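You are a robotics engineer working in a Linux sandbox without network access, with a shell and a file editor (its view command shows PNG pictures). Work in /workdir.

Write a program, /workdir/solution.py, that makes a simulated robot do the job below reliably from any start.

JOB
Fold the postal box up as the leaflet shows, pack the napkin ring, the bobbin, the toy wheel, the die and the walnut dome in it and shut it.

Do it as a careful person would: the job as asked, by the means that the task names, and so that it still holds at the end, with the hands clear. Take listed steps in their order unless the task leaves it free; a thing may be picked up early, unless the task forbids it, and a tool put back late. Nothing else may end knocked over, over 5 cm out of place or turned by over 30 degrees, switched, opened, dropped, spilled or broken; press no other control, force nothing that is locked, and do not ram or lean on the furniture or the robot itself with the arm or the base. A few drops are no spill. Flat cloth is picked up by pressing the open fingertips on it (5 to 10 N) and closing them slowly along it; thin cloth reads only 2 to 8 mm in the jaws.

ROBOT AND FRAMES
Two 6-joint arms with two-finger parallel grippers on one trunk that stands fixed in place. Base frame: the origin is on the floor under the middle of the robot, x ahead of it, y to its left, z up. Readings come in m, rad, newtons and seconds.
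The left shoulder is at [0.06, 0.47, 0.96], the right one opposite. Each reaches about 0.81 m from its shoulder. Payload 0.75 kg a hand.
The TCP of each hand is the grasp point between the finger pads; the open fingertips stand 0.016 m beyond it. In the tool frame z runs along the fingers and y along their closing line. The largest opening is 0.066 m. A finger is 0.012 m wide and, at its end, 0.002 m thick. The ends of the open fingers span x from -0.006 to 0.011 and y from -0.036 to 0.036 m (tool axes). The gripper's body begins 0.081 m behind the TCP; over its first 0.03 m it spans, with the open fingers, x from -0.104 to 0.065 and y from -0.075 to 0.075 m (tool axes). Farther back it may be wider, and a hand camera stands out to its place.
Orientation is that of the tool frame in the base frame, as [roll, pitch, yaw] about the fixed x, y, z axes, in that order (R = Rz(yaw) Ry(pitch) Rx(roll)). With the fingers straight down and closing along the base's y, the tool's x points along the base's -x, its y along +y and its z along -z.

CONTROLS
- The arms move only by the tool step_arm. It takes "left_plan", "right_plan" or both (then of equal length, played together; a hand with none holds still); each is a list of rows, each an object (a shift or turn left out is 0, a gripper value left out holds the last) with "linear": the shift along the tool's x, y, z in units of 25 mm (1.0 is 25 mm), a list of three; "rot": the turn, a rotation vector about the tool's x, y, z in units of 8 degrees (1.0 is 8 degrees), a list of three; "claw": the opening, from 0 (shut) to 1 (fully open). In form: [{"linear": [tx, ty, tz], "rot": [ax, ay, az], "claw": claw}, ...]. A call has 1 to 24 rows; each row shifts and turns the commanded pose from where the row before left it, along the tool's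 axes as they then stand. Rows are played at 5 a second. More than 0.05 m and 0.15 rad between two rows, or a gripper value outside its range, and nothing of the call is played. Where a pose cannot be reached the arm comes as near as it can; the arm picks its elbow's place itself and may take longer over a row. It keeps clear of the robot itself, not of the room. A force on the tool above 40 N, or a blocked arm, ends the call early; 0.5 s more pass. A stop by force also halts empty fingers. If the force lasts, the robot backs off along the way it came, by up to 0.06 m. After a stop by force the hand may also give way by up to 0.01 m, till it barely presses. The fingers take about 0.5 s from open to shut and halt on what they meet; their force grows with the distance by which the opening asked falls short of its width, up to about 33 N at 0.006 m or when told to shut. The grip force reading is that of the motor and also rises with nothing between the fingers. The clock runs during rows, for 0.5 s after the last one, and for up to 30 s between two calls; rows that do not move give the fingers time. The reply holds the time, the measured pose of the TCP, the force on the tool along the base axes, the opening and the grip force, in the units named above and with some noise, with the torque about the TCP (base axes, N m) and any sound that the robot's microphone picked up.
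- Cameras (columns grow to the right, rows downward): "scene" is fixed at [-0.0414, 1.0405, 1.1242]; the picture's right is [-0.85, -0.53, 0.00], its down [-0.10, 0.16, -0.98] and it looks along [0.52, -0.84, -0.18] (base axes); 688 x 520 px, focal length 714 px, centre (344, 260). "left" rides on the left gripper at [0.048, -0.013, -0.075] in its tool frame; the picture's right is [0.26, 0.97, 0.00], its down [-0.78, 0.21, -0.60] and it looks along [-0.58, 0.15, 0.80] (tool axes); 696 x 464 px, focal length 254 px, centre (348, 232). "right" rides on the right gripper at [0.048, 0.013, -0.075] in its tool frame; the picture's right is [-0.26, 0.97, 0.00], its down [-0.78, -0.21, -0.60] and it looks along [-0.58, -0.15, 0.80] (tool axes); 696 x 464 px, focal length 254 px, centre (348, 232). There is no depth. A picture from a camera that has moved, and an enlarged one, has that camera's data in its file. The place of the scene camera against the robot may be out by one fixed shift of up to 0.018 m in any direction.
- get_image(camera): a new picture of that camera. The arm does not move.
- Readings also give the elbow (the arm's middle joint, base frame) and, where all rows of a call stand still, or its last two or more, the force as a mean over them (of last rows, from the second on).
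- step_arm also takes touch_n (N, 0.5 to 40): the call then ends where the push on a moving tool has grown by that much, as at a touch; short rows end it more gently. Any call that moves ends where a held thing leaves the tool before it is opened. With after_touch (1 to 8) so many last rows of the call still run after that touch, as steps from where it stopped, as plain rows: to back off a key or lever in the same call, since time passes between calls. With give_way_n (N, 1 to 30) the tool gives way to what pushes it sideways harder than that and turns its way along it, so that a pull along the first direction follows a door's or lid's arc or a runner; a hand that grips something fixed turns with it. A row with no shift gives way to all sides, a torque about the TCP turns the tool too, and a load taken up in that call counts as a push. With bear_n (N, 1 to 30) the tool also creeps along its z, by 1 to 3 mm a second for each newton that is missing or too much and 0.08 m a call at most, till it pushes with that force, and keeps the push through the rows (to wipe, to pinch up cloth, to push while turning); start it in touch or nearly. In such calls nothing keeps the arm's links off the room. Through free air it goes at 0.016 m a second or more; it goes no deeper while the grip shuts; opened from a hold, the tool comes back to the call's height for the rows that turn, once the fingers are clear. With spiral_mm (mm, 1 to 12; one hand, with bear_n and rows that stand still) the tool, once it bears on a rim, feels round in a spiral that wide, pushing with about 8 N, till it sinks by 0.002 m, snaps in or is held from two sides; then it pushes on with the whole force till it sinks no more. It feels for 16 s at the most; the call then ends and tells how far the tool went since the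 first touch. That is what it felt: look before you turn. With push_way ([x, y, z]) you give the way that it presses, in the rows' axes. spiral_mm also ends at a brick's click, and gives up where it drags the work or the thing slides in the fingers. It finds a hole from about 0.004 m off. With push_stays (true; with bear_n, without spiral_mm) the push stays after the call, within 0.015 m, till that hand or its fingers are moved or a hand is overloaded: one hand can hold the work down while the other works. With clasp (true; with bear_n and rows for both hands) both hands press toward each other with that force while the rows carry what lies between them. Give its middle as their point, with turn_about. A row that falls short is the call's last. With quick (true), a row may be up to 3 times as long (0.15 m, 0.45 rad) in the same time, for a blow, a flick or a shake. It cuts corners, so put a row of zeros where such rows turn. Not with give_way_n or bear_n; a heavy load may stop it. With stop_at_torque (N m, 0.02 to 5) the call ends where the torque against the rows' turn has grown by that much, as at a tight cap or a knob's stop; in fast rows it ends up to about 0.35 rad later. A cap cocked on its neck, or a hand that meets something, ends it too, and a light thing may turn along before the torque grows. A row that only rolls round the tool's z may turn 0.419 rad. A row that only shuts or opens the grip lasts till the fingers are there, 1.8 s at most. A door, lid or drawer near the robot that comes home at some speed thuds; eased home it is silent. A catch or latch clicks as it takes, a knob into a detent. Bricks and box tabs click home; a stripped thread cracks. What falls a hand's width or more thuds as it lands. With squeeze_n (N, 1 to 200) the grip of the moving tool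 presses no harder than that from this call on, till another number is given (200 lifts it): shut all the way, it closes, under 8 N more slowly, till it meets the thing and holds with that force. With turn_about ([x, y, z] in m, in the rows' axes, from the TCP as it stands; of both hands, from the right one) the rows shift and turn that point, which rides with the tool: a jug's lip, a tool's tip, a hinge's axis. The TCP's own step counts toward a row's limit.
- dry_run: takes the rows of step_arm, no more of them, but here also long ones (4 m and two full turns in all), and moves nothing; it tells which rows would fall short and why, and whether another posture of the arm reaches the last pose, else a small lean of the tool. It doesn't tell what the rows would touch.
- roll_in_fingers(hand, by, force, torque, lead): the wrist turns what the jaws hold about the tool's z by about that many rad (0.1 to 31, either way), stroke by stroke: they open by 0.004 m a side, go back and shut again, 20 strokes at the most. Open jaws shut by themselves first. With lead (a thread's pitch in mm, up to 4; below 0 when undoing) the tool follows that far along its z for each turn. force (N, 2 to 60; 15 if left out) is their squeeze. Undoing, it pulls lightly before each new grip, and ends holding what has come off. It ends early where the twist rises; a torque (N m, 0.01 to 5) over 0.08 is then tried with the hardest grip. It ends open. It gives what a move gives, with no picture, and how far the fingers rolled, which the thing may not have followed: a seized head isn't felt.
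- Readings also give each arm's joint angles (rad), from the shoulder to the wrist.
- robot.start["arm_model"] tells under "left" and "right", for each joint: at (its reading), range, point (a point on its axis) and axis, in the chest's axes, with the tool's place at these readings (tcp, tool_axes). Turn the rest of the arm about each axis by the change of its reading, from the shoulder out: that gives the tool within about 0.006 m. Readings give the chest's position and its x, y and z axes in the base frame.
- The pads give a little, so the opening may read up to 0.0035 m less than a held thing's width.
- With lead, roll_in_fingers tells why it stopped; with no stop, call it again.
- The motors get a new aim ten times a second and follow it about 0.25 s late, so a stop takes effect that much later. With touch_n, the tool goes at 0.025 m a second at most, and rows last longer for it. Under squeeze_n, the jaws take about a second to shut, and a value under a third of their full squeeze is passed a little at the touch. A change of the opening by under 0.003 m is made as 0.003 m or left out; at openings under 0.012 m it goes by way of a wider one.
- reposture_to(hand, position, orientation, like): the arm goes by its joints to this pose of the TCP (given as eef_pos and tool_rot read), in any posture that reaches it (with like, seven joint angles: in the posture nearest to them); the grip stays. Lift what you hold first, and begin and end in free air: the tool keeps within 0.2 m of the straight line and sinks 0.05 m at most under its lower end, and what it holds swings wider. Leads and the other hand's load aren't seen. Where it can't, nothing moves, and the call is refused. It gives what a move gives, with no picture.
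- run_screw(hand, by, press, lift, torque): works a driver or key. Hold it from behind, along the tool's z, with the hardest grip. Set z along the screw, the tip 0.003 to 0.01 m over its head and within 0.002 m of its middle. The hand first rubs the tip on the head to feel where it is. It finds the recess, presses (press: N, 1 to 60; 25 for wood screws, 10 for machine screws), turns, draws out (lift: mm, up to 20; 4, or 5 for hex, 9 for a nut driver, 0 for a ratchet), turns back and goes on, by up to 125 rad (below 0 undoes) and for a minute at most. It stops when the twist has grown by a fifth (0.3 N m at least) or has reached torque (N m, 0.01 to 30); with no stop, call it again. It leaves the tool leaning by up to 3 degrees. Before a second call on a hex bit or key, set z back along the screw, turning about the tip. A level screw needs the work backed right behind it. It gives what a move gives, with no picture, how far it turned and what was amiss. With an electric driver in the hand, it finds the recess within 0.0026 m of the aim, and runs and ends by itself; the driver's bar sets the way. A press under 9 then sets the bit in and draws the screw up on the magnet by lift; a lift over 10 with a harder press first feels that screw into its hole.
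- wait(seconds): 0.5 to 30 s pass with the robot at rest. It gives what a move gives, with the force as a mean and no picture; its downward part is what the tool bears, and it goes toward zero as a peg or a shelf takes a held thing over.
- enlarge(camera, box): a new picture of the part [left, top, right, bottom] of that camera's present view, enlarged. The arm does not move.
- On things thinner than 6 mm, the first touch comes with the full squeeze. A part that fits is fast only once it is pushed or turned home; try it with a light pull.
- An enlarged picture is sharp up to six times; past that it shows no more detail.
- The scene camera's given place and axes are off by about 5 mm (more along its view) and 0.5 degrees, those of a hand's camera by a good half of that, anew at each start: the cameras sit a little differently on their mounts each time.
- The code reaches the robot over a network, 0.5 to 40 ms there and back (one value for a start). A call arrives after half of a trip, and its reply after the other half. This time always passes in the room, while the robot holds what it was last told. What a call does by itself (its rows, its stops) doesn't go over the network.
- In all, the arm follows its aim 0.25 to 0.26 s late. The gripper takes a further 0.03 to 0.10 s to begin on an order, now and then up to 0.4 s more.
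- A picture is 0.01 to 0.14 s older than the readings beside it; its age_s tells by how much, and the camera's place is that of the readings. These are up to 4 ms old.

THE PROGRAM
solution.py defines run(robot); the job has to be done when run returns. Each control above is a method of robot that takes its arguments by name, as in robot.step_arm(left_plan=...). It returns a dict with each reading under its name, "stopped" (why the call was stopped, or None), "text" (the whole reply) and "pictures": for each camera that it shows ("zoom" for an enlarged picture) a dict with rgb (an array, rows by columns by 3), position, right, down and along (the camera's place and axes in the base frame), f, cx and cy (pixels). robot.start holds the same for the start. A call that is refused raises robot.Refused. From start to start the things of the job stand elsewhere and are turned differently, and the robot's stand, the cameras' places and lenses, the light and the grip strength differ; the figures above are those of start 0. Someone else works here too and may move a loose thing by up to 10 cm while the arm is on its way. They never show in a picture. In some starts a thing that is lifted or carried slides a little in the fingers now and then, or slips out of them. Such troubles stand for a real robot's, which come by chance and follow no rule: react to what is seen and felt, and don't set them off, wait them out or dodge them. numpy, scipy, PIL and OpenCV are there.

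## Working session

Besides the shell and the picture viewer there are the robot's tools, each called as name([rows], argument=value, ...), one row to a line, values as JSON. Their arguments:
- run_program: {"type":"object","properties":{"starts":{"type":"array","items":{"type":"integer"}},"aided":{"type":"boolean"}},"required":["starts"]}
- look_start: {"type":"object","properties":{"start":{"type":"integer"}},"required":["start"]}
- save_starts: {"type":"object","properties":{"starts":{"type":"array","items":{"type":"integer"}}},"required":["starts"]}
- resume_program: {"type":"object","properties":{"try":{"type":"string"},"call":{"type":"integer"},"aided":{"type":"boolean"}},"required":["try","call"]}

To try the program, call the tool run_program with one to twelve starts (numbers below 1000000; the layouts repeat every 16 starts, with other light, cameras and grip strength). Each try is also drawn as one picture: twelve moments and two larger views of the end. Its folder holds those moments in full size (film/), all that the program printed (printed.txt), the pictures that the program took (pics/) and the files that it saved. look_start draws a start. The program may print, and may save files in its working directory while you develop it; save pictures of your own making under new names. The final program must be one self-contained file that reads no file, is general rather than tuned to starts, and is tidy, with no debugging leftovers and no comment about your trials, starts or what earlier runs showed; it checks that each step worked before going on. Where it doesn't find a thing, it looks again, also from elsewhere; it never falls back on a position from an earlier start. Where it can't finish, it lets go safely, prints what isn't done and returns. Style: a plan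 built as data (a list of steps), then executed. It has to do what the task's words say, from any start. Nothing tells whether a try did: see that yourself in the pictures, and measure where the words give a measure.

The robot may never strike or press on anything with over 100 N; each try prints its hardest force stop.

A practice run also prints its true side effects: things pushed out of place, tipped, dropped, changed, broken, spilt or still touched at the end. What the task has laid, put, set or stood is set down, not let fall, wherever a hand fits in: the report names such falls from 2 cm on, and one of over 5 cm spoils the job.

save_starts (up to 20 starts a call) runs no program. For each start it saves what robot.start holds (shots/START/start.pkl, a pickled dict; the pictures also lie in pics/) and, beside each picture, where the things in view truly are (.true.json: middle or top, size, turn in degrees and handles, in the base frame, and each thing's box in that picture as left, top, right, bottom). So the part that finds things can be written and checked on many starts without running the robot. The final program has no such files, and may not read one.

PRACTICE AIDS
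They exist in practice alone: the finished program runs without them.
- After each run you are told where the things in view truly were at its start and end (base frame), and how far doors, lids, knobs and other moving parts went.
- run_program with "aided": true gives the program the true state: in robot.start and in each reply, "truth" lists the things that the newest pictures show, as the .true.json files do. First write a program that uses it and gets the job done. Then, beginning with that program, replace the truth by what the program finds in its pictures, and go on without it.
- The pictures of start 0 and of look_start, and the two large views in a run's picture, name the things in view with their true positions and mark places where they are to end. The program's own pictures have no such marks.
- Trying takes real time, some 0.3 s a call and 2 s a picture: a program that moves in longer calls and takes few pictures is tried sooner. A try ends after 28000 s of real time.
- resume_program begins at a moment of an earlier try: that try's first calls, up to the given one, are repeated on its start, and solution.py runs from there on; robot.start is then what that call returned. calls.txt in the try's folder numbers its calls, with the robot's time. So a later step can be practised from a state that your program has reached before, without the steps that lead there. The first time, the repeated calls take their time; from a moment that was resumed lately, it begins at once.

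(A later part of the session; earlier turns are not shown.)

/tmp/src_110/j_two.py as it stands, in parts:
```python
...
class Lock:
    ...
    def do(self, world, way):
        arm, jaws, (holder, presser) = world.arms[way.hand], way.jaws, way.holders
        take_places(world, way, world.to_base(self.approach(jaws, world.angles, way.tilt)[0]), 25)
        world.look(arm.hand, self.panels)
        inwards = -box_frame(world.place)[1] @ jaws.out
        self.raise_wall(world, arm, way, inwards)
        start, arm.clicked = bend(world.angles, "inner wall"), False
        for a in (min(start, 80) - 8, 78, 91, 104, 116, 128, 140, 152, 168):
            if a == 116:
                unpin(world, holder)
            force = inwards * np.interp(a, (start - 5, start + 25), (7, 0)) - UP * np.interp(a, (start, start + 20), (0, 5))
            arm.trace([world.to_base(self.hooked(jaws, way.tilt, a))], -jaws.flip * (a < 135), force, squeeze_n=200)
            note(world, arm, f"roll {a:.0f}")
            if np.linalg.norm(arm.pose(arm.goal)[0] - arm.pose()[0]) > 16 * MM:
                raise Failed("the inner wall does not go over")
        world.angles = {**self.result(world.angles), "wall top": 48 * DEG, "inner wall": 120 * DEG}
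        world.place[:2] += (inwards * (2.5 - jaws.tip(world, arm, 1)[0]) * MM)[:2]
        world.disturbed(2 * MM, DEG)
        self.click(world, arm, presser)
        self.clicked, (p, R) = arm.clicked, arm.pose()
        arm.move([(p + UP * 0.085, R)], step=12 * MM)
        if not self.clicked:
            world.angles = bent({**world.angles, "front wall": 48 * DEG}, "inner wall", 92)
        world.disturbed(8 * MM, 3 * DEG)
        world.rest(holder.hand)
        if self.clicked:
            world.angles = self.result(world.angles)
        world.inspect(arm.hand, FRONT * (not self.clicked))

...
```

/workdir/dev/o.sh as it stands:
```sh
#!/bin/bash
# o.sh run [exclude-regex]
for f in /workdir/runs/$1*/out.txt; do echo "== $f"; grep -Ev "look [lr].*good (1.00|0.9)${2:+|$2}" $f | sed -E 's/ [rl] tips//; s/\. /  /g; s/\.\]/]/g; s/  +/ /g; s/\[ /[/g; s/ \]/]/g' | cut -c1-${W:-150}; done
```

```bash
cd /workdir; cat dev/st.sh; dev/st.sh 110_start24 10 14 'spot\|doubt' | cut -c1-220 | head -120
```

```text
#!/bin/bash
# st.sh run k0 k1 [exclude] : the log of these steps
W=${W:-190} /workdir/dev/o.sh $1 "${4:-look . n .* good 0.[89]. dx[^{]*$|drag|down:}" | awk -v a="[$2]" -v b="[$3]" '/^MARK/ && index($0,a){p=1} /^MARK/ && index($0,b){print; p=0} p'
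MARK 344 676s 601s [10] fold the inner wall to 16 degrees
 route from [0.297 0.289] 51 -> here left cost 0.41 score 0.89 {'most': 34} (1, -10)
 T 348 {left side: 86}
 352 touch: [179.8 0.6 -0.8] [114 0.5 1.9] lag [0.6 -0.5 0.5] F [-1 5 11] w 65.8/66.0 sq 0
 355 down: [179.5 0.5 -0.7] [115.8 0.3 1.7] lag [-2.3 0.1 0.7] F [1 -7 25] w 63.8/62.7 sq 2
 357 pry 1 62.1: [178 1.5 2.6] [116 1.2 1.7] lag [0.6 -0.8 1.1] F [8 -4 24] w 62.0/50.4 sq 12
 358 pry 9 61.3: [175.9 2.4 10.5] [115.2 1.9 1.6] lag [1.4 -1.4 1.4] F [7 2 21] w 61.4/50.4 sq 12
 359 pry 18 60.1: [172.5 2.2 19.9] [115.2 1.7 1.7] lag [1.4 -1.3 1.4] F [5 5 27] w 60.1/50.4 sq 12
 360 pry 27 58.2: [167.2 2.1 28.1] [114.9 1.7 1.9] lag [1.6 -1.2 1.5] F [7 7 30] w 58.5/50.4 sq 8
 361 pry 34 57.7: [162.2 1.9 33.5] [114.7 1.6 2] lag [2 -1.1 1.9] F [5 5 28] w 57.0/50.4 sq 4
 T 366 {wall top: 12, inner wall: 2}
 route from [0.298 0.287] 51 -> here left cost 0.32 score 0.93 {'most': 39} (1, -10)
 373 touch: [180.7 2.4 -0.8] [115.7 2.2 1.8] lag [-1.5 -2.2 0.5] F [0 10 12] w 65.1/66.0 sq 0
 376 down: [177.2 1.8 -1.1] [117.9 1.6 1.2] lag [-2.2 0.5 1.2] F [2 -5 28] w 59.4/59.3 sq 1
 378 pry 3 58.1: [176 1.8 4.8] [118.1 1.6 1.5] lag [0.1 0.5 1.1] F [9 -7 26] w 57.9/46.2 sq 11
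 379 pry 15 56.1: [170.7 3.7 15.9] [116.2 3.2 1.9] lag [1.8 -1.1 1.2] F [9 1 26] w 56.3/46.2 sq 10
 380 pry 24 54.3: [166.7 3.6 23.4] [116.1 3.2 1.8] lag [1.5 -1 1.5] F [6 5 27] w 55.0/46.2 sq 4
 381 pry 33 52.6: [160.6 3.5 30.3] [116 3.1 2.1] lag [1.9 -0.9 1.5] F [8 5 27] w 52.8/46.2 sq 4
 382 pry 39 50.9: [155.8 3.3 34.1] [115.7 3.2 2] lag [2.1 -0.9 1.6] F [7 5 27] w 51.3/43.1 sq 3
 T 387 {inner wall: 4, wall top: 22}
MARK 387 755s 650s [11] bend the inner wall to 40 degrees
 route from [0.297 0.287] 51 -> [0.221 0.302] 52 left cost 0.29 score 1.02 {'most': 120} (1, -27)
 T 391 {left side: 85}
 396 drag: [-49.1 -1.6 0.9] [-103.4 -1.7 0.6] lag [-1.1 -1.1 0.8] F [10 1 10] w 54.3/56.0 sq 0
 397 drag: [-83.8 -4 0.9] [-138.1 -4.2 0.7] lag [-1.8 -0.9 0.7] F [10 1 11] w 54.3/56.0 sq 0
 T 400 {left back ear: 88, lid: 0, box: (0.37, -0.064, 51.0, 0)}
 route from [0.224 0.302] 51 -> here left cost 0.37 score 0.72 {'most': 120} (1, -27)
 410 pin: [-59.7 -1.3 0.1] [-63.4 -1.2 0.1] lag [1.5 1.2 1.4] F [-4 -2 24] w 3.7/4.0 sq 0
 414 wedged: [160.4 14.4 7.9] [134.5 14.3 33.7] lag [-0.2 0.6 -0.4] F [1 -4 -3] w 36.5/36.0 sq 0
 416 grip: [149.3 14.6 16.9] [147.9 14.6 18.3] lag [2.1 0.4 -0] F [-1 4 2] w 2.0/0.0 sq 23
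 417 led (0, 120): [129.9 18.1 18.1] [128.1 18.1 17.2] lag [-2.5 -2.8 2.9] F [-1 3 17] w 2.0/0.0 sq 23
 418 led (0, 56.81999999999999): [148.9 16.3 17.3] [147.2 16.3 18.4] lag [-0.4 -1.2 2.2] F [-0 6 0] w 2.0/0.0 sq 22
MARK 423 820s 697s [12] fold the inner wall to 74 degrees
 route from [0.223 0.301] 52 -> here left cost 0.47 score 0.83 {'most': 30} (1, -20)
 T 427 {inner wall: 37, wall top: 21}
 431 touch: [162.9 1.5 -0] [97.2 1.5 3.7] lag [0.6 -1.5 -0.8] F [0 3 18] w 65.8/66.0 sq 0
 433 down: [162.8 1.7 0] [97.3 2.5 3.5] lag [0.1 -0.6 -0.6] F [-1 2 15] w 65.6/65.8 sq 0
 434 roll 17 82 49.5: [144.7 3.2 15.5] [98 2.4 2.7] lag [-0.1 -1 1.3] F [2 5 21] w 48.4/49.5 sq 0
 435 roll 30 108 36.8: [128.9 2.8 20] [97.4 2.6 2.7] lag [0.4 -1.1 1.7] F [2 5 21] w 35.9/36.8 sq 0
 436 roll 30 135 25.1: [120.3 2.5 15.1] [98.2 2.5 2.7] lag [-0.7 -0.9 1.4] F [3 8 20] w 25.3/25.1 sq 2
 T 442 {inner wall: 50, right front ear: 83, wall top: 25}
MARK 442 856s 718s [13] bend the front wall to 13 degrees
 route from [0.223 0.302] 52 -> here left cost 0.11 score 1.20 {'most': 120} (1, -9)
 446 look r n 65 good 0.85 dx [-0.6 -0.5 0.3] err [2.1 -0.1] -0.3 
 452 pin: [-58 -1.6 2.5] [-62 0.7 2.5] lag [0 0.4 0.8] F [-2 -1 22] w 4.6/4.0 sq 0
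 456 wedged: [142.2 16.1 24.2] [106.8 16.1 33.1] lag [-0.1 -1.1 -0.5] F [1 6 0] w 36.5/36.0 sq 0
 458 grip: [141 16.4 18.8] [139.1 16.4 19.3] lag [1.3 -1.4 1.2] F [-1 2 2] w 2.0/0.0 sq 23
 459 led (50, 120): [107.6 16.6 55.8] [105.8 16.6 54.8] lag [1 -1.5 1.7] F [6 8 -1] w 2.0/0.0 sq 23
 460 led (21, np.float64(98.40287713964018)): [129 16.5 38.1] [127 16.5 37.8] lag [1.9 -1.4 1.6] F [-2 -7 -2] w 2.0/0.0 sq 22
 T 465 {box: (0.367, -0.065, 52.0, 0)}
MARK 465 898s 753s [14] lock the front wall
```

```bash
cd /workdir; sed -n 330,372p src/j_two.py; dev/st.sh 110_start24 14 15 'spot\|doubt\|drag' | cut -c1-200 | head -70
```

```text
                arm.trace([world.to_base(self.swept(jaws, way.tilt, a)) for a in arc], jaws.flip, force, most=5)
                note(world, arm, f"sweep {arc[-1]:.0f}")
        out, up = jaws.tip(world, arm, 1)
        note(world, arm, "upright", 2)
        if out > 14 or up > 40:
            raise Failed("the front wall does not come up")

    @staticmethod
    def click(world, arm, presser):
        """Press on the wall's top with the other hand and work the fingers till the tabs click into their slots."""
        if arm.clicked:
            return arm.grip(26 * MM)
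        with suppress(Failed):
            pin(world, presser, 29)
            for opening in (9.5, 14, 6, 14, 9.5, 14):
                note(world, arm, "pressed", 2)
                if arm.clicked:
                    break
                arm.grip(opening * MM)
                if opening > 10:
                    arm.other.bear(world.to_base(presser.pose(1)), 32, shares=(1,))
                    note(world, arm.other, "more")
        if arm.clicked:
            arm.grip(26 * MM)
        unpin(world, presser)
        arm.grip(26 * MM if arm.clicked else OPEN)


def lid_height(angles):
    """How high the lid's end is, mm."""
    return crease("lid flap", angles)[0][2] / MM


class Lift:
    """Take the lid by its flap and lift it, pulled taut, till its end stays off the table."""

    tries = 5
    what = "lift the lid"
    panels = ["back wall", "lid", "lid flap"]
    pull = 12

    def done(self, world):
        return lid_height(world.angles) > 32 and bend(world.angles, "back wall") > 6
MARK 465 898s 753s [14] lock the front wall
 route from [0.223 0.301] 52 -> here left cost 0.31 score 0.84 {'tilt': -45} (1, -27)
 T 472 {front wall: 22, right side: 86, right front ear: 84}
 478 pin: [-22.3 -2 1.3] [-19.8 2.2 1.3] lag [1 -0.1 1.2] F [-2 -0 23] w 4.8/4.0 sq 0
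 482 wedged: [118.6 21.7 4.6] [71.7 21.8 51.1] lag [-0.5 0.2 1.4] F [1 2 1] w 66.0/66.0 sq 0
 483 sweep 40: [103 23 16.8] [56.4 23.5 63.5] lag [6 -1 3.4] F [2 -3 -9] w 66.0/66.0 sq 0
 484 sweep 68: [93.9 23.7 23.9] [47.3 24.1 70.7] lag [4.6 -1.7 4.2] F [5 -5 -8] w 66.0/66.0 sq 0
 485 sweep 83: [88.3 24 26.3] [41.5 24.4 72.8] lag [3.3 -2.1 3.7] F [6 -3 -6] w 66.0/66.0 sq 0
 486 sweep 87: [88.4 23.9 26.3] [41.5 24.2 72.8] lag [1.4 -1.9 3.9] F [7 -2 -6] w 66.0/66.0 sq 1
 486 upright: [88.4 23.9 26.3] [41.5 24.2 72.8] lag [1.4 -1.9 3.9] F [7 -2 -6] w 66.0/66.0 sq 1
 487 roll 69: [87.7 22 33.4] [55.6 22.6 65.1] lag [2.1 -0.3 -1.8] F [5 3 0] w 45.1/43.9 sq 2
 488 roll 78: [87.6 22.5 30.7] [53.8 22.6 60.1] lag [2 -0.6 -1] F [5 2 -2] w 44.7/43.5 sq 1
 489 roll 91: [89.3 22.2 29.5] [55.2 22.2 51.2] lag [-0.2 -0.2 0.7] F [1 -0 -0] w 40.5/40.7 sq 0
 490 roll 104: [93.3 22.5 28.8] [58.9 22.2 43.9] lag [-4 -0.3 1.4] F [-0 1 1] w 37.6/37.6 sq 1
 492 roll 116: [92.3 21.6 32.5] [59.1 21.3 41.9] lag [-3.1 0.6 -2.4] F [1 1 0] w 34.5/34.4 sq 0
 493 roll 128: [88.4 22.5 28.6] [56.8 22.5 32.5] lag [1.2 -0.5 1.5] F [1 3 4] w 31.9/30.9 sq 0
 STOP 494 stopped in row 3 (left hand): the held thing left the tool; the commanded pose is now the measured one
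 496 roll 140: [88.2 21.8 29.3] [61.2 21.8 28.1] lag [0.9 0.2 0.9] F [-2 -5 -2] w 27.1/27.2 sq 2
 497 roll 152: [89.9 22.1 28.6] [66.9 21.8 26.8] lag [-0.9 0.1 -2.4] F [2 6 4] w 23.1/23.3 sq 2
 498 roll 168: [86.7 19.5 25.6] [71.6 19.5 24.3] lag [1.7 2.3 -4.7] F [-0 0 7] w 15.2/16.7 sq 3
 T 502 {wall top: 47, inner wall: 120, front wall: 90, right front ear: 90, left front ear: 90, right side: 87, left side: 87}
 508 pin: [84 -60.8 48.1] [83.6 -61.7 47.3] lag [0.7 -0.8 2.9] F [-3 3 24] w 1.3/4.0 sq 0
 508 pressed: [90.9 22 19.6] [72.9 22.1 18] lag [0.2 0.4 1.4] F [-2 -1 3] w 18.0/16.7 sq 1
 509 pressed: [88.7 22.2 19.2] [74.2 22.2 18] lag [0.6 0.2 1.6] F [-1 -2 2] w 14.5/9.5 sq 15
 511 more: [83.3 -61.2 48.1] [82.9 -61.9 47.4] lag [1.3 -0.5 2.8] F [-2 1 26] w 1.1/4.0 sq 0
 511 pressed: [89 22.2 19.2] [73.9 22.2 18] lag [0.6 0.2 1.6] F [0 0 -0] w 15.2/14.0 sq 4
 512 pressed: [88 22.2 19.2] [76 22.1 18.2] lag [0.1 0.3 1.5] F [1 0 0] w 12.1/6.0 sq 21
 514 more: [84.1 -60.9 48.6] [83.7 -61.8 47.7] lag [0.5 -0.7 2.5] F [-6 3 24] w 1.3/4.0 sq 0
 514 pressed: [89.5 22.6 18.9] [75.2 22.6 17.7] lag [-0.3 -0.1 1.9] F [2 2 0] w 14.3/14.0 sq 0
 515 pressed: [88.8 22.5 18.8] [75.8 22.4 17.8] lag [-0.2 0 1.9] F [1 1 1] w 13.0/9.5 sq 11
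 517 more: [84.4 -61.3 48.2] [84.1 -61.9 47.6] lag [0.2 -0.4 2.7] F [3 -1 28] w 0.9/4.0 sq 0
 T 524 {inner wall: 72, wall top: 40, right front ear: 86, front wall: 52, left front ear: 88, left side: 86}
 route from [0.222 0.301] 51 -> here left cost 0.31 score 0.84 {'tilt': -45} (1, -27)
 536 pin: [-22.6 -1.7 1.2] [-20.7 1.5 1.2] lag [1.6 0.1 1.3] F [-8 -1 22] w 3.7/4.0 sq 0
 540 wedged: [104.9 21.9 25.3] [58.2 21.7 71.9] lag [-4.2 0.1 -0] F [3 3 2] w 66.0/66.0 sq 0
 541 sweep 40: [101.8 19.9 27.7] [55.6 21.1 74.7] lag [6.9 1.4 -7.5] F [0 4 1] w 66.0/66.0 sq 0
 542 sweep 68: [93.3 22.2 28.2] [46.7 22.7 75] lag [5.2 -0.4 -0.1] F [3 -4 -4] w 66.0/66.0 sq 0
 543 sweep 83: [90.1 22.6 28.8] [43.4 23 75.4] lag [1.5 -0.7 1.2] F [3 -4 -4] w 66.0/66.0 sq 0
 544 sweep 87: [89 22.7 28.8] [42.4 22.6 75.6] lag [0.7 -0.7 1.3] F [3 -2 -5] w 66.0/66.0 sq 1
 544 upright: [89 22.7 28.8] [42.4 22.6 75.6] lag [0.7 -0.7 1.3] F [3 -2 -5] w 66.0/66.0 sq 1
 545 roll 72: [89.1 22.6 30.8] [56.9 22.7 62.3] lag [0.3 -0.6 -0.7] F [3 4 3] w 45.1/44.6 sq 0
 546 roll 78: [88.6 23.7 27.3] [55.7 23.8 55.5] lag [0.6 -1.6 2.9] F [4 0 -5] w 43.3/43.5 sq 2
 547 roll 91: [88.4 23.9 27.6] [53.8 23.9 49.7] lag [0.8 -1.8 2.4] F [4 3 -2] w 41.1/40.7 sq 2
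 548 roll 104: [88.4 23.3 28.1] [53 23.2 43.8] lag [1.3 -1.2 1.8] F [4 0 -4] w 38.7/37.6 sq 2
 550 roll 116: [86.5 19.4 36.2] [53.7 19.4 45.5] lag [2.4 2.4 -6] F [-0 -0 -2] w 34.1/34.4 sq 2
 551 roll 128: [90.8 18.2 38] [59 17.9 42.1] lag [-1.1 3.8 -8] F [0 8 13] w 32.1/30.9 sq 2
 552 roll 140: [90.4 16 42.3] [60.3 15.5 41.4] lag [0.2 5.8 -12.2] F [-2 7 17] w 30.1/27.2 sq 6
 553 roll 152: [89.3 15.7 42.9] [60.1 15.3 40.9] lag [2.7 6 -16.4] F [-2 10 22] w 29.3/23.3 sq 13
Trying to lock the front wall: the inner wall does not go over.
 T 564 {right front ear: 87, left front ear: 86, box: (0.364, -0.082, 51.0, 0)}
 items wal 2.4 0.92 [2.1 1.2] die 2.5 0.90 [0.6 2.2] toy 2.6 0.92 [2.6 1.2] bob 3.7 0.86 [2.1 2.2] nap 9.3 0.75 [3.1 1.2]
 route from [0.207 0.311] 51 -> here left cost 0.46 score 0.84 {'tilt': -45} (1, -27)
 580 pin: [-21.7 -2.2 1.4] [-19.3 2 1.4] lag [0.5 0.1 1.1] F [-2 -1 26] w 4.8/4.0 sq 0
 584 wedged: [104.6 21.1 24.1] [58.1 21 70.6] lag [-2.8 0.9 0.5] F [2 4 1] w 65.8/66.0 sq 1
 585 sweep 40: [101.1 19.3 27.3] [54.8 20.4 74.3] lag [7.7 2 -7.1] F [1 3 0] w 66.0/66.0 sq 1
 586 sweep 68: [94 22.4 27.6] [47.5 23.1 74.4] lag [4.4 -0.7 0.5] F [3 -3 -4] w 66.0/66.0 sq 1
 587 sweep 83: [89.7 22.4 28] [43.1 22.4 74.8] lag [1.8 -0.4 1.9] F [5 -1 -3] w 66.0/66.0 sq 1
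 588 sweep 87: [89.6 22.4 28.1] [42.7 22.6 74.5] lag [0.2 -0.5 2.1] F [6 -2 -5] w 66.0/66.0 sq 0
 588 upright: [89.6 22.4 28.1] [42.7 22.6 74.5] lag [0.2 -0.5 2.1] F [6 -2 -5] w 66.0/66.0 sq 0
 589 roll 72: [89.1 20.5 34.4] [56.6 20.9 66.2] lag [0.4 1.2 -4.4] F [8 4 5] w 45.5/44.6 sq 0
 590 roll 78: [89.1 21.4 30.6] [56.3 21.7 58.7] lag [0.1 0.4 -0.3] F [5 -2 -2] w 43.1/43.5 sq 2
 591 roll 91: [88.7 22.5 30.5] [54.3 22.7 52.6] lag [0.4 -0.6 -0.4] F [4 -2 -2] w 40.9/40.7 sq 2
 592 roll 104: [88.5 22.6 30.7] [53 22.5 46.6] lag [1.2 -0.6 -0.9] F [6 -1 -2] w 38.9/37.6 sq 2
 594 roll 116: [82.2 22 34.6] [47.5 22.1 44.6] lag [7.6 -0.2 -4.8] F [-1 4 2] w 36.1/34.4 sq 2
 595 roll 128: [86.2 20.1 37] [54.6 20 41.2] lag [3.4 1.8 -7] F [-1 8 16] w 31.9/30.9 sq 3
 596 roll 140: [88.4 16.8 41] [58 16.4 40.2] lag [2.2 5 -10.9] F [-3 9 18] w 30.4/27.2 sq 8
 597 roll 152: [87 16.7 41.6] [58.2 16.4 39.5] lag [4.8 4.9 -15.1] F [-4 7 22] w 28.8/23.3 sq 12
Trying to lock the front wall: the inner wall does not go over.
 T 608 {right side: 88, wall top: 38, right back ear: 91, left front ear: 87, box: (0.362, -0.097, 52.0, 0)}
 items toy 2.1 0.94 [2 0.5] wal 2.5 0.91 [3 0.5] die 2.7 0.90 [1.5 1.5] bob 3.5 0.87 [1.5 1.5] nap 9.3 0.75 [2.5 0.5]
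```

```bash
cd /workdir; for s in 18 20 23 25 26 27 28; do echo "== $s"; dev/st.sh 110_start$s 14 15 'spot\|doubt\|drag' | grep "route\|roll\|Trying\|STOP\|SOUND" | cut -c1-150 | head -14; done
```

```text
== 18
 route from [0.164 0.315] 52 -> here left cost 0.31 score 0.84 {'tilt': -45} (1, -27)
 585 roll 72: [86.6 21.5 32.3] [53.8 22.2 64.1] lag [3.1 0.2 -2.4] F [6 1 2] w 45.7/44.6 sq 2
 586 roll 78: [86.2 23.6 29.1] [53.6 23.7 57.5] lag [2.7 -1.6 1.2] F [6 -1 -3] w 43.2/43.5 sq 3
 587 roll 91: [85.5 24.5 29.1] [51.2 24.5 51.1] lag [3.5 -2.4 1] F [4 1 -2] w 40.7/40.7 sq 2
 588 roll 104: [86.1 24.2 29] [53.6 24.1 43.4] lag [2.1 -2.1 1.5] F [3 1 -2] w 35.6/37.6 sq 1
 590 roll 116: [86.9 20.7 34.4] [54.4 20.6 43.8] lag [1.9 1.2 -4.2] F [0 5 6] w 33.8/34.4 sq 3
 591 roll 128: [88.8 19.1 38.2] [56.3 18.8 42.5] lag [1.2 2.8 -8.2] F [-1 6 12] w 32.8/30.9 sq 6
 592 roll 140: [88.3 17.5 43] [56.7 17.2 42.2] lag [2.9 4.3 -12.9] F [0 8 17] w 31.7/27.2 sq 15
 593 roll 152: [86.7 16.9 44.1] [58.7 16.7 42.2] lag [4.6 4.7 -17.7] F [-1 9 20] w 28.1/23.3 sq 16
Trying to lock the front wall: the inner wall does not go over.
 612 look r n 175 good 0.75 UNSOUND dx [0.1 -0.8 0.2] err [7.1 -2.9] -0.6 
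 614 look r n 301 good 0.77 UNSOUND dx [-4.8 -1 0.1] err [9.6 -0.8] -0.4 
 route from [0.146 0.321] 52 -> here left cost 0.46 score 0.84 {'tilt': -45} (1, -27)
 635 roll 72: [85.6 21.7 30.8] [53.1 22.4 62.4] lag [4 -0 -0.8] F [3 0 2] w 45.4/44.6 sq 0
== 20
 route from [0.202 0.283] 45 -> here left cost 0.31 score 0.84 {'tilt': -45} (1, -27)
 505 roll 72: [87.3 22 34.7] [54.9 22.4 66.3] lag [2.2 -0.2 -4.7] F [6 6 6] w 45.2/44.6 sq 1
 506 roll 78: [87.2 22.3 31.3] [54.7 22.5 59.3] lag [1.7 -0.4 -0.9] F [6 -4 -1] w 42.9/43.5 sq 2
 507 roll 91: [86.7 21.9 30.9] [52.4 22.1 52.8] lag [2.3 0.1 -0.7] F [5 -2 -0] w 40.7/40.7 sq 2
 508 roll 104: [87 22.3 30] [58.6 22.3 42.4] lag [-0.8 -0.4 1.5] F [6 -2 -5] w 31.0/37.6 sq 4
 STOP 510 stopped in row 3 (left hand): the held thing left the tool; the commanded pose is now the measured one
 512 roll 116: [88.9 23.2 29.1] [55.5 23.2 38.4] lag [0.4 -1.1 1] F [-1 1 -2] w 34.6/34.4 sq 2
 513 roll 128: [92.1 20.4 33.2] [61.2 19.9 37] lag [-2.8 1.8 -3] F [-0 4 3] w 31.2/30.9 sq 4
 514 roll 140: [90.6 20.5 28] [63.3 20.3 26.9] lag [-1.4 1.6 2.1] F [-0 2 3] w 27.4/27.2 sq 1
 515 roll 152: [89.3 20.8 25.3] [67.7 20.8 23.4] lag [-0.9 1.3 0.9] F [1 4 4] w 21.7/23.3 sq 1
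 STOP 516 stopped in row 2 (left hand): the held thing left the tool; the commanded pose is now the measured one
 518 roll 168: [89.7 18.7 24.9] [71.9 18.7 23.2] lag [0.1 3.2 -3.8] F [-2 -1 5] w 17.9/16.7 sq 3
 STOP 527 stopped in row 1 (left hand): the held thing left the tool; the commanded pose is now the measured one
 SOUND 534 heard: click, click
== 23
 route from [0.212 0.268] 52 -> here left cost 0.31 score 0.56 {'tilt': -45} (1, -27)
 533 roll 72: [85.8 21.2 36.6] [53.6 21.9 68.4] lag [3.6 0.4 -6.6] F [5 5 5] w 45.2/44.6 sq 1
 534 roll 78: [87.1 21 31.7] [53.1 21.4 61.5] lag [2.5 0.8 -2.1] F [3 1 -2] w 45.2/43.5 sq 1
 535 roll 91: [88.4 20.6 31.7] [52.6 20.8 54.6] lag [1.4 1.3 -2] F [3 -1 -2] w 42.5/40.7 sq 1
 536 roll 104: [91.3 22.3 28.5] [56.5 22 43.8] lag [-1.9 -0.1 1.6] F [1 -1 0] w 38.1/37.6 sq 0
 538 roll 116: [90.8 22.3 31.7] [57.4 22 41] lag [-1.5 -0.2 -1.6] F [-2 0 3] w 34.7/34.4 sq 1
 539 roll 128: [95.5 21.2 31] [63.7 20.9 34.8] lag [-5.7 0.9 -0.8] F [0 6 9] w 32.0/30.9 sq 1
 STOP 540 stopped in row 3 (left hand): the held thing left the tool; the commanded pose is now the measured one
 542 roll 140: [95.8 21 27] [68 20.8 25.6] lag [-6.1 1.2 3.3] F [0 0 -1] w 27.9/27.2 sq 1
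 543 roll 152: [93.3 19 27.7] [69.8 19 25.6] lag [-3.9 2.9 -1.3] F [2 4 4] w 23.6/23.3 sq 1
 544 roll 168: [91 18 26.4] [73.3 17.9 24.9] lag [-1.3 3.9 -5.4] F [1 2 11] w 17.7/16.7 sq 8
 SOUND 558 heard: click, click
== 25
 route from [0.186 0.28] 43 -> here left cost 0.31 score 0.84 {'tilt': -45} (1, -27)
 495 roll 72: [87.6 20.8 31.4] [55 21.3 63.3] lag [2 0.9 -1.5] F [4 6 4] w 45.6/44.6 sq 0
 496 roll 78: [87.7 22.3 28.7] [54.8 22.3 57] lag [1.5 -0.3 1.6] F [5 -5 -3] w 43.4/43.5 sq 2
 497 roll 91: [87.3 23.4 30] [52.6 23.5 52.2] lag [2 -1.4 0] F [4 -6 -4] w 41.2/40.7 sq 2
 498 roll 104: [86.9 24.9 30.5] [54.9 24.7 44.7] lag [1.1 -2.7 0.1] F [4 1 -1] w 35.0/37.6 sq 1
 500 roll 116: [85.8 23.1 32.9] [53.5 23.1 41.9] lag [3 -1.1 -2.6] F [1 2 1] w 33.5/34.4 sq 1
 501 roll 128: [89.6 18.6 33.6] [58.6 18.4 37.5] lag [-0.2 3.4 -3.5] F [1 9 11] w 31.3/30.9 sq 2
 502 roll 140: [90.1 22.5 23.7] [62.5 22.3 22.4] lag [-0.6 -0.2 6.5] F [-1 2 2] w 27.6/27.2 sq 1
 503 roll 152: [91.5 23 22.4] [69.3 22.9 20.4] lag [-2.8 -0.8 3.8] F [2 4 3] w 22.3/23.3 sq 1
 504 roll 168: [91.3 21.1 21.2] [73.1 21 19.8] lag [-1.4 0.9 -0.3] F [-1 -2 6] w 18.3/16.7 sq 8
 STOP 513 stopped in row 1 (left hand): the held thing left the tool; the commanded pose is now the measured one
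 SOUND 520 heard: click, click
== 26
 route from [0.142 0.333] 52 -> here left cost 0.31 score 0.84 {'tilt': -45} (1, -27)
 543 roll 72: [87 21.4 33.2] [54.5 22.2 64.9] lag [2.6 0.1 -3.1] F [6 -1 4] w 45.4/44.6 sq 1
 544 roll 78: [87.1 22.8 30] [54.7 22.9 58.4] lag [1.7 -0.7 0.3] F [6 1 -1] w 43.0/43.5 sq 2
 545 roll 91: [87 22.4 29.9] [53.1 22.3 51.6] lag [1.9 -0.3 0.3] F [4 0 -2] w 40.3/40.7 sq 2
 546 roll 104: [90.8 22.5 29.1] [56.4 22.4 44.3] lag [-1.6 -0.4 1] F [3 1 -1] w 37.6/37.6 sq 1
 548 roll 116: [90.1 21.2 31.7] [56.6 21.1 41.1] lag [-0.7 0.8 -1.6] F [0 4 6] w 34.8/34.4 sq 1
 549 roll 128: [88.9 20.9 33.3] [57.3 20.8 37.4] lag [0.7 1 -3.3] F [2 6 8] w 31.8/30.9 sq 7
 550 roll 140: [88.3 21.3 34.3] [58.5 21 33.2] lag [2.2 0.6 -4.1] F [-0 3 8] w 29.8/27.2 sq 7
 551 roll 152: [93.7 23.8 21.1] [70 23.7 18.9] lag [-4.1 -1.5 5.3] F [2 5 4] w 23.8/23.3 sq 0
 552 roll 168: [90.6 22.5 18.4] [75.1 22.4 17.1] lag [-2 -0.4 2.5] F [-1 -1 9] w 15.5/16.7 sq 6
 SOUND 566 heard: click, click
== 27
 route from [0.223 0.297] 53 -> here left cost 0.31 score 0.84 {'tilt': -45} (1, -27)
 584 roll 72: [86.4 21.8 34.4] [54.2 22.8 66.1] lag [2.9 -0.2 -4.4] F [3 6 4] w 45.2/44.6 sq 0
 585 roll 78: [86.6 22.4 30.6] [54.2 22.6 58.6] lag [2.3 -0.5 -0.2] F [3 0 -4] w 42.8/43.5 sq 2
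 586 roll 91: [87.5 22.2 31.4] [53.6 22.1 53.2] lag [1.4 -0.2 -1.1] F [3 0 -4] w 40.3/40.7 sq 2
 587 roll 104: [89.5 20.8 31.8] [55.1 20.7 47] lag [-0.3 1.2 -1.6] F [2 0 -1] w 37.6/37.6 sq 1
 589 roll 116: [89.4 19.2 37.3] [55.7 19.1 46.9] lag [-0 2.7 -7.2] F [-1 2 3] w 35.0/34.4 sq 2
 590 roll 128: [90.5 16.4 39.9] [59.5 16.2 43.9] lag [-1.2 5.3 -9.7] F [1 8 16] w 31.3/30.9 sq 2
 591 roll 140: [89 16.1 43.9] [58.2 15.6 43.2] lag [1.7 5.7 -13.8] F [1 9 19] w 30.8/27.2 sq 12
 592 roll 152: [86.4 15.5 44.5] [60 15.3 42.7] lag [4.1 6.1 -18.1] F [0 11 23] w 26.5/23.3 sq 10
Trying to lock the front wall: the inner wall does not go over.
 route from [0.207 0.303] 54 -> here left cost 0.46 score 0.69 {'tilt': -45} (1, -27)
 628 roll 72: [88 21 32.4] [55.5 21.5 63.8] lag [1.7 0.7 -2.3] F [2 2 3] w 45.2/44.6 sq 0
 629 roll 78: [89 23.1 29] [56.5 23 56.8] lag [0 -1 1.5] F [3 -1 -4] w 42.8/43.5 sq 1
 630 roll 91: [88 23.9 28.7] [54.3 23.7 50.4] lag [0.8 -1.8 1.6] F [3 -0 -2] w 40.1/40.7 sq 2
== 28
 route from [0.194 0.279] 47 -> here left cost 0.31 score 0.84 {'tilt': -45} (1, -27)
 585 roll 72: [87.2 22.3 33.8] [54.9 22.9 65.3] lag [2.3 -0.7 -3.7] F [4 5 4] w 45.2/44.6 sq 0
 586 roll 78: [88 24.2 28.6] [55.6 24.3 56.3] lag [0.9 -2.1 1.9] F [3 -4 -4] w 42.6/43.5 sq 1
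 587 roll 91: [87.7 23.9 28.8] [54.1 23.8 50.5] lag [1 -1.7 1.5] F [3 -0 -3] w 40.0/40.7 sq 1
 588 roll 104: [90.7 22.4 28.4] [56.5 22.1 43.6] lag [-1.6 -0.3 1.8] F [2 0 -2] w 37.4/37.6 sq 2
 590 roll 116: [90.8 19.6 33.5] [57.3 19.5 42.8] lag [-1.4 2.2 -3.3] F [-0 1 2] w 34.8/34.4 sq 1
 591 roll 128: [93.1 19.4 34.7] [62.4 18.9 38.4] lag [-3.8 2.7 -4.5] F [1 6 9] w 31.0/30.9 sq 2
 592 roll 140: [90.5 20.9 29.1] [62.4 20.7 28.1] lag [-0.9 1.2 1] F [0 3 5] w 28.1/27.2 sq 1
 593 roll 152: [92.4 24.4 21.7] [69.3 24.2 19.6] lag [-3.2 -2.2 4.6] F [1 4 4] w 23.2/23.3 sq 1
 594 roll 168: [90.5 22.7 21.7] [72.9 22.6 20.1] lag [-0.8 -0.6 -0.7] F [-1 -0 5] w 17.7/16.7 sq 10
 STOP 596 stopped in row 7 (left hand): the held thing left the tool; the commanded pose is now the measured one
 SOUND 609 heard: click, click
```

```bash
cd /workdir; for s in 18 20 23 25 26 27 28; do echo "== $s"; dev/st.sh 110_start$s 14 15 'spot\|doubt\|drag' | grep -A14 "roll 168" | grep "T \|pin\|pressed\|more\|SOUND" | cut -c1-150 | head -12; done; cat dev/s.sh; grep -n "def trace" -A22 src/d_arm.py
```

```text
== 18
 T 649 {inner wall: 130, right front ear: 90, front wall: 91, wall top: 35, left front ear: 90, right side: 90, left side: 90, box: (0.324, -0.123, 52
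 655 pin: [84.3 -60.9 49.9] [84.8 -60 50.8] lag [-0.1 -1.7 0.2] F [3 -1 25] w 1.4/4.0 sq 0
 655 pressed: [87.3 22 19.8] [71.6 21.6 18.4] lag [-3.8 -0.5 1] F [-1 -1 -3] w 15.8/16.7 sq 3
 656 pressed: [86.4 21.6 19.5] [74.9 21.3 18.5] lag [-5 -0.1 1.1] F [-0 -1 0] w 11.5/9.5 sq 13
 658 more: [83.4 -61.2 49.1] [83.8 -60.3 50] lag [0.8 -1.3 1] F [-0 1 27] w 1.4/4.0 sq 0
 658 pressed: [86.1 21.6 20.6] [73.6 21.3 19.5] lag [-4.2 -0.2 0.1] F [-1 -4 -3] w 12.6/14.0 sq 3
 659 pressed: [85.1 21.8 20.3] [76.5 21.6 19.6] lag [-5.1 -0.4 0.2] F [-0 -2 0] w 8.6/6.0 sq 18
 661 more: [81.7 -61.5 47.5] [82.1 -60.5 48.4] lag [2.5 -1 2.6] F [-1 2 27] w 1.4/4.0 sq 0
 661 pressed: [86 21.5 21.5] [72.1 21.2 20.2] lag [-3.3 -0.1 -0.7] F [0 -0 -2] w 14.0/14.0 sq 0
 662 pressed: [84.9 21.5 21.4] [74.2 21.2 20.5] lag [-3.8 -0.1 -0.8] F [0 -0 -0] w 10.8/9.5 sq 10
 664 more: [82.2 -61.5 47.4] [82.7 -60.5 48.3] lag [1.9 -1 2.7] F [-5 4 26] w 1.4/4.0 sq 0
 T 672 {inner wall: 85, wall top: 34, right front ear: 87, front wall: 53, right side: 87, left front ear: 87, left side: 87, box: (0.323, -0.126, 54.
== 20
 T 521 {inner wall: 130, wall top: 31, right front ear: 90, front wall: 90, right side: 89, left side: 89, left back ear: 88}
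 529 pin: [83.7 -62.3 49.9] [83.6 -62.6 49.7] lag [0.7 0.3 0.7] F [-0 1 21] w 0.4/4.0 sq 0
 529 pressed: [89.7 26.2 17.1] [73.1 26.2 15.6] lag [-1.3 -1.5 3.9] F [-3 -2 1] w 16.7/16.7 sq 0
 530 pressed: [88.6 26.6 15.7] [78.3 26.5 14.7] lag [-3.4 -1.9 5] F [-1 -3 2] w 10.4/9.5 sq 6
 532 more: [81.8 -62.6 47.5] [81.8 -62.6 47.5] lag [2.5 0.5 3.1] F [5 0 26] w 0.0/4.0 sq 0
 532 pressed: [89.5 26.9 15.7] [75.2 26.8 14.4] lag [-2.2 -2.2 5.2] F [-1 -0 2] w 14.4/14.0 sq 1
 533 pressed: [87.8 27 15.5] [78.8 26.9 14.6] lag [-3.1 -2.3 5.2] F [0 -0 3] w 9.1/6.0 sq 14
 SOUND 534 heard: click, click
 535 more: [80.9 -62.9 45.7] [80.9 -62.9 45.7] lag [3.3 0.8 4.9] F [2 -2 31] w 0.0/4.0 sq 0
 535 pressed: [90.1 28 14.6] [75.8 27.9 13.3] lag [-2.8 -3.2 6.2] F [-0 0 0] w 14.3/14.0 sq 0
 T 543 {wall top: 83, inner wall: 96, front wall: 89}
== 23
 T 547 {wall top: 25, inner wall: 133, right front ear: 90, front wall: 91, left front ear: 90, right side: 90, left side: 90, box: (0.346, -0.045, 52
 553 pin: [85.6 -62.2 50] [85.2 -62.8 49.3] lag [-0.9 0.4 0.9] F [7 -1 24] w 1.0/4.0 sq 0
 553 pressed: [88.6 21.3 24.1] [71.7 21.2 22.6] lag [-2.2 3.8 -3] F [-1 -1 5] w 17.0/16.7 sq 2
 554 pressed: [87.9 21.3 23.1] [75.7 21.2 22.1] lag [-3.8 3.9 -2.3] F [2 2 10] w 12.2/9.5 sq 18
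 556 more: [81.7 -62.8 46.5] [81.7 -62.8 46.5] lag [2.7 0.8 4.1] F [9 -4 34] w 0.0/4.0 sq 0
 556 pressed: [89.1 21.6 22.9] [75.3 21.5 21.8] lag [-4.2 3.7 -2] F [1 1 0] w 13.8/14.0 sq 0
 557 pressed: [87.4 21.4 23] [78.7 21.2 22.3] lag [-5.1 3.9 -2.3] F [1 1 1] w 8.8/6.0 sq 20
 SOUND 558 heard: click, click
 559 more: [80.7 -62.2 45.7] [80.4 -62.9 45] lag [3.7 0.5 5.3] F [-2 1 22] w 1.0/4.0 sq 0
 559 pressed: [89.6 21.4 23.2] [75.7 21.3 22] lag [-4.6 3.8 -2.3] F [-0 0 0] w 13.9/14.0 sq 0
 T 567 {wall top: 84, inner wall: 95, front wall: 89}
== 25
 T 507 {right front ear: 90, inner wall: 132, wall top: 30, front wall: 91, right side: 90, left side: 90, right back ear: 90, box: (0.332, -0.063, 44
 515 pin: [82.1 -63.6 48.3] [82 -63.8 48.1] lag [2.3 1.5 2.3] F [3 1 20] w 0.3/4.0 sq 0
 515 pressed: [90.2 26.1 15.6] [72.8 26.1 14] lag [-3.9 -1.5 5.4] F [-2 -0 -0] w 17.4/16.7 sq 0
 516 pressed: [87.3 26.2 15.1] [77.4 26.2 14.2] lag [-4.7 -1.5 5.6] F [-0 0 0] w 9.9/9.5 sq 3
 518 more: [81.1 -63.4 47.2] [80.9 -63.8 46.9] lag [3.3 1.4 3.4] F [-2 -0 24] w 0.6/4.0 sq 0
 518 pressed: [89 26.5 14.7] [75.1 26.5 13.4] lag [-4.4 -1.8 6.2] F [-1 -1 0] w 13.9/14.0 sq 0
 519 pressed: [87.1 26.5 14.4] [77.8 26.5 13.5] lag [-4.9 -1.8 6.3] F [-1 -1 1] w 9.3/6.0 sq 14
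 SOUND 520 heard: click, click
 521 more: [80.5 -63 46.1] [80.2 -63.7 45.5] lag [3.8 1.2 4.7] F [-0 -2 23] w 0.9/4.0 sq 0
 521 pressed: [90 26.5 14.5] [75.8 26.5 13.2] lag [-5.3 -1.8 6.4] F [0 -1 1] w 14.3/14.0 sq 0
 T 529 {right side: 89, wall top: 80, inner wall: 99, front wall: 89, left side: 89}
== 26
 T 555 {right front ear: 90, inner wall: 127, front wall: 90, wall top: 38, left front ear: 90, right side: 89, left side: 90, box: (0.337, -0.132, 52
 561 pin: [83 -63.1 48.7] [83.7 -61.5 50.1] lag [1.1 0.2 1.2] F [1 -1 25] w 2.2/4.0 sq 0
 561 pressed: [89.6 23.5 15] [72.4 23.4 13.5] lag [-4.4 -1.1 5.9] F [1 0 2] w 17.2/16.7 sq 2
 562 pressed: [89.1 23.6 14.4] [77.2 23.5 13.3] lag [-6.5 -1.2 6.3] F [1 1 4] w 12.0/9.5 sq 13
 564 more: [81.5 -63.3 46.2] [82.1 -62 47.4] lag [2.5 0.5 3.7] F [1 -1 27] w 1.9/4.0 sq 0
 564 pressed: [89.2 24.8 13.2] [75.9 24.7 11.9] lag [-5.9 -2.3 7.6] F [-1 0 1] w 13.4/14.0 sq 0
 565 pressed: [87.8 24.8 12.8] [78.8 24.6 11.9] lag [-6.6 -2.3 7.8] F [1 2 5] w 9.1/6.0 sq 20
 SOUND 566 heard: click, click
 567 more: [81.1 -63.3 44.7] [81.8 -61.8 46.2] lag [2.9 0.5 5.1] F [-6 2 25] w 2.2/4.0 sq 0
 567 pressed: [91.1 24.3 13.6] [76.9 24 12.3] lag [-7.3 -1.7 7.2] F [0 0 1] w 14.2/14.0 sq 0
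 T 576 {wall top: 82, inner wall: 97, front wall: 89, left side: 89}
== 27
 T 643 {inner wall: 128, front wall: 91, right front ear: 90, wall top: 39, left front ear: 90, right side: 91, left side: 91, left back ear: 88, box:
 649 pin: [84.2 -59.6 48.9] [83.6 -61 47.6] lag [0.6 -1.8 2.3] F [3 -2 26] w 2.0/4.0 sq 0
 649 pressed: [85.1 19.3 19.3] [70 19.2 17.9] lag [-6.6 -0.1 1.5] F [-1 -1 -2] w 15.1/16.7 sq 1
 652 pressed: [83.2 19.4 19.1] [74.7 19.2 18.3] lag [0.1 0.1 -0] F [-0 -1 -3] w 8.5/9.5 sq 30
 654 more: [82.7 -59.8 47.1] [82.1 -61.2 45.8] lag [1.9 -1.6 4] F [-0 3 23] w 2.0/4.0 sq 0
 654 pressed: [85 19.1 19.7] [71.4 18.9 18.4] lag [0.9 0.3 -0.3] F [-0 -1 1] w 13.6/14.0 sq 1
 655 pressed: [83.1 19 19.2] [74.3 18.8 18.4] lag [0.3 0.4 -0.1] F [-0 0 3] w 8.8/6.0 sq 22
 SOUND 656 heard: click, click
 657 more: [81.8 -60 45.8] [81.2 -61.4 44.6] lag [2.7 -1.4 5.3] F [-7 5 23] w 2.0/4.0 sq 0
 657 pressed: [86.5 18.9 19.5] [72.6 18.6 18.3] lag [-0.5 0.6 -0.2] F [-0 0 0] w 13.9/14.0 sq 0
 T 665 {right side: 89, wall top: 82, inner wall: 97, front wall: 89, left side: 89, box: (0.361, -0.065, 54.0, 0)}
== 28
 T 599 {right front ear: 90, inner wall: 131, wall top: 31, front wall: 91, left front ear: 90, right side: 90, left side: 90, left back ear: 90, box:
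 604 pin: [83.9 -62.2 49.3] [83.5 -63 48.5] lag [0.7 0.5 1.7] F [6 -2 28] w 1.2/4.0 sq 0
 604 pressed: [90.3 23.8 18] [72.9 23.5 16.5] lag [-4.2 0.3 2.9] F [2 -1 -1] w 17.4/16.7 sq 6
 605 pressed: [89.8 23.5 17.2] [78.6 23.2 16.2] lag [-6.8 0.6 3.5] F [2 2 5] w 11.3/9.5 sq 16
 607 more: [81.5 -62 47.4] [81 -63.2 46.3] lag [3.1 0.4 3.7] F [-6 1 26] w 1.7/4.0 sq 0
 607 pressed: [90.9 23.8 17.3] [77 23.5 16] lag [-6.5 0.3 3.5] F [-0 -0 0] w 13.9/14.0 sq 1
 608 pressed: [89.5 23.6 17.1] [80.5 23.3 16.3] lag [-7.5 0.5 3.5] F [1 1 1] w 9.0/6.0 sq 23
 SOUND 609 heard: click, click
 610 more: [81.8 -62.1 45.5] [81.3 -63.3 44.5] lag [2.7 0.5 5.5] F [-3 -0 27] w 1.7/4.0 sq 0
 610 pressed: [91.4 23.8 16.8] [77.5 23.6 15.5] lag [-7 0.3 4] F [0 1 -0] w 13.9/14.0 sq 0
 T 618 {right side: 89, wall top: 81, inner wall: 98, front wall: 89, left side: 89}
#!/bin/bash
# s.sh run call k1 [levels] [opts]
cat > /workdir/solution.py <<F
import sys; sys.path.insert(0,'/workdir/dev')
from rig import *
def run(robot):
    w,k=begin(robot,'$1',$2,${5:-maxfails=1}); go(w,k,$3,levels={$4})
F
247:    def trace(self, poses, finger, shove, most=14.0, **options):
248-        """Go through poses against a load on a fingertip; what the arm is off by is made up for in the next call."""
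249-        path = [(self.joints_for(p, R), opening, 0, finger, shove) for p, R, opening in poses]
250-        if np.isnan([step[0] for step in path]).any():
251-            raise Failed(f"out of the {self.hand} arm's reach")
252-        self.play(path + path[-1:], **options)
253-        self.trim = self.trim + 0.5 * (self.goal - self.q)
254-        self.trim *= min(1, most / np.linalg.norm(force_of(forward(self.hand, self.q)[2], self.trim)))
255-
256-    def insist(self, pose, finger, shove, within=2 * MM, tries=3):
257-        """Keep at a pose till the fingertip is there."""
258-        for _ in range(tries):
259-            if np.linalg.norm(pose[0] + pose[1] @ (TIP + Y_ * finger * self.width / 2) - self.tip(finger)) < within:
260-                break
261-            self.trace([pose], finger, shove)
262-
263-    def bear(self, pose, force, finger=0, shares=(0.5, 0.85, 1)):
264-        """Build up a press at one pose. What the resting joints' friction holds back comes once they move."""
265-        for share in shares:
266-            self.press([pose], force * share, finger)
267-            self.boost = min(self.boost, 3)
268-            if self.force[2] > force - 2:
269-                break
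```

```bash
cd /workdir; sed -i 's/note(world, arm, f"roll {a:.0f}")/note(world, arm, f"roll {a:.0f}", 1 + (a > 100))/' src/j_two.py; dev/s.sh 110_start24 465 15 '14:2' 'maxfails=0,scene=True'; cat solution.py; sed -n 1,110p src/i_fold.py | grep -n "class Jaws" -A48
```

```text
import sys; sys.path.insert(0,'/workdir/dev')
from rig import *
def run(robot):
    w,k=begin(robot,'110_start24',465,maxfails=0,scene=True); go(w,k,15,levels={14:2})
68:class Jaws:
69-    """Poses of a hand that closes across a crease. Places are given outwards and upwards from the crease."""
70-
71-    def __init__(self, name, angles, along, flip, lean):
72-        two = name == "inner wall"
73-        at, self.out, self.up, self.axis = crease("wall top" if two else name, angles)
74-        self.at = at + (self.axis * along + self.out * 3.5 * two) * MM
75-        self.flip, self.lean = flip, lean
76-
77-    def inner(self, tilt, opening, out, up=None):
78-        T = turn(self.axis * tilt * DEG)
79-        R = axes(T @ -self.up, self.flip * (T @ self.out)) @ turn(Y_ * self.lean * DEG)
80-        up = (1.5 + max(0, 2 * sin(tilt)) if up is None else up) + 4.8 * abs(sin(self.lean))
81-        return self.at + (self.out * out + self.up * up) * MM - R @ (TIP - Y_ * self.flip * opening * MM / 2), R, opening * MM
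82-
83-    def outer(self, tilt, opening, out, up=-1.5):
84-        return self.inner(tilt, opening, out - opening * cos(tilt), up - opening * sin(tilt))
85-
86-    def landed(self, world, arm):
87-        """The same jaws at the place along the crease where the hand has come down."""
88-        jaws = copy(self)
89-        jaws.at = self.at + self.axis * ((world.point_in_box(arm.tip()) - self.at) @ self.axis)
90-        return jaws
91-
92-    def tip(self, world, arm, finger):
93-        """Where the inner (-1) or outer (1) fingertip is."""
94-        at = (world.point_in_box(arm.tip(finger * self.flip)) - self.at) / MM
95-        return at @ self.out, at @ self.up - 4.8 * abs(sin(self.lean))
96-
97-
98-class Fold:
99-    """One stroke, repeated if need be, that leaves a panel resting at no less than an angle."""
100-
101-    tries = 8
102-
103-    def __init__(self, name, least, aim, exact=False):
104-        self.name, self.least, self.aim, self.exact = name, least, aim, exact
105-        self.length = next(length for kind, length in LEVERS.items() if kind in name)
106-        self.what = f"fold the {name} to {least} degrees"
107-        self.panels = ["wall top"] * (name == "inner wall") + [name]
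108-        self.stiff = exact and "side" in name                   # its ears meet the flat walls, so it needs a long lever
109-        self.extra = 0.0                                        # what the last stroke fell short by
110-        self.harder = 0.0                                       # too light a pinch drops the edge, too hard slides the card
```

resume_program(try="110_start24", call=465, aided=true)

```text
start 24: the program ran to its end; ended at 1054 s after 108 calls; force stops 0; side effects: post box front is still touched; post box roll is still touched; post box inner is still touched; post box does not stay where it was left; picture: runs/111_start24/film.png
truly, at the start (base frame, m): postal box middle [0.265, -0.175, 0.741], turned 138.0 degrees; napkin ring middle [0.471, -0.032, 0.754], turned -155.0 degrees; postal box inside top [0.264, -0.176, 0.743], turned 138.0 degrees; bobbin middle [0.555, 0.063, 0.756], turned -162.0 degrees; toy wheel middle [0.509, -0.136, 0.75], turned -169.0 degrees; die middle [0.579, -0.002, 0.755], turned -113.0 degrees; walnut dome middle [0.568, -0.097, 0.754], turned -155.0 degrees; postal box right front ear middle [0.261, -0.024, 0.741], turned to -0.0 degrees (shut 90.0, open 0.0); postal box inner wall middle [0.369, -0.057, 0.741], turned to 0.0 degrees (shut 90.0, open 0.0); postal box wall top middle [0.353, -0.076, 0.741], turned to 0.0 degrees (shut 90.0, open 0.0); leaflet middle [0.44, -0.408, 0.873], turned -136.0 degrees; postal box front wall middle [0.337, -0.094, 0.741], turned to -0.0 degrees (shut 90.0, open 0.0); postal box left side middle [0.342, -0.244, 0.741], turned to 0.0 degrees (shut 90.0, open 0.0); postal box left front ear middle [0.415, -0.161, 0.741], turned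 to -0.0 degrees (shut 90.0, open 0.0); postal box left back ear middle [0.27, -0.324, 0.741], turned to 0.0 degrees (shut 90.0, open 0.0); postal box right side middle [0.188, -0.107, 0.741], turned to 0.0 degrees (shut 90.0, open 0.0)
truly, at the end (base frame, m): postal box middle [0.364, -0.076, 0.742], turned 142.0 degrees; napkin ring middle [0.661, -0.157, 0.754], turned -175.0 degrees; postal box inside top [0.363, -0.077, 0.743], turned 142.0 degrees; bobbin middle [0.632, -0.07, 0.756], turned 168.0 degrees; toy wheel middle [0.592, -0.168, 0.75], turned -170.0 degrees; die middle [0.579, -0.002, 0.755], turned -113.0 degrees; walnut dome middle [0.568, -0.097, 0.754], turned -155.0 degrees; postal box wall top middle [0.422, 0.0, 0.787], turned to 19.8 degrees (shut 90.0, open 0.0); postal box inner wall middle [0.41, -0.015, 0.781], turned to 107.6 degrees (shut 90.0, open 0.0); postal box right front ear middle [0.372, 0.024, 0.763], turned to 88.8 degrees (shut 90.0, open 0.0); postal box front wall middle [0.42, -0.003, 0.763], turned to 77.4 degrees (shut 90.0, open 0.0); postal box left back ear middle [0.358, -0.177, 0.763], turned to 88.1 degrees (shut 90.0, open 0.0); postal box right back ear middle [0.268, -0.106, 0.763], turned to 91.5 degrees (shut 90.0, open 0.0); postal box back wall middle [0.298, -0.161, 0.742], turned to -0.2 degrees (shut 90.0, open 0.0); postal box right side middle [0.299, -0.026, 0.763], turned to 89.8 degrees (shut 90.0, open 0.0); postal box left side middle [0.429, -0.125, 0.763], turned to 89.7 degrees (shut 90.0, open 0.0)
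truly, parts that move: postal box right front ear turns from 90 (shut) to 0 (open) degrees: -0 at the start, -32.4 to 168.7 on the way, 88.8 at the end; postal box inner wall turns from 90 (shut) to 0 (open) degrees: 0 at the start, 0 to 117.9 on the way, 107.6 at the end; postal box wall top turns from 90 (shut) to 0 (open) degrees: 0 at the start, -0.4 to 78.2 on the way, 19.8 at the end; postal box front wall turns from 90 (shut) to 0 (open) degrees: -0 at the start, -3.4 to 91 on the way, 77.4 at the end; postal box left side turns from 90 (shut) to 0 (open) degrees: 0 at the start, 0 to 149.3 on the way, 89.7 at the end; postal box left front ear turns from 90 (shut) to 0 (open) degrees: -0 at the start, -30 to 172 on the way, 88.8 at the end; postal box left back ear turns from 90 (shut) to 0 (open) degrees: 0 at the start, -30.4 to 171.9 on the way, 88.1 at the end; postal box right side turns from 90 (shut) to 0 (open) degrees: 0 at the start, 0 to 149.9 on the way, 89.8 at the end
```

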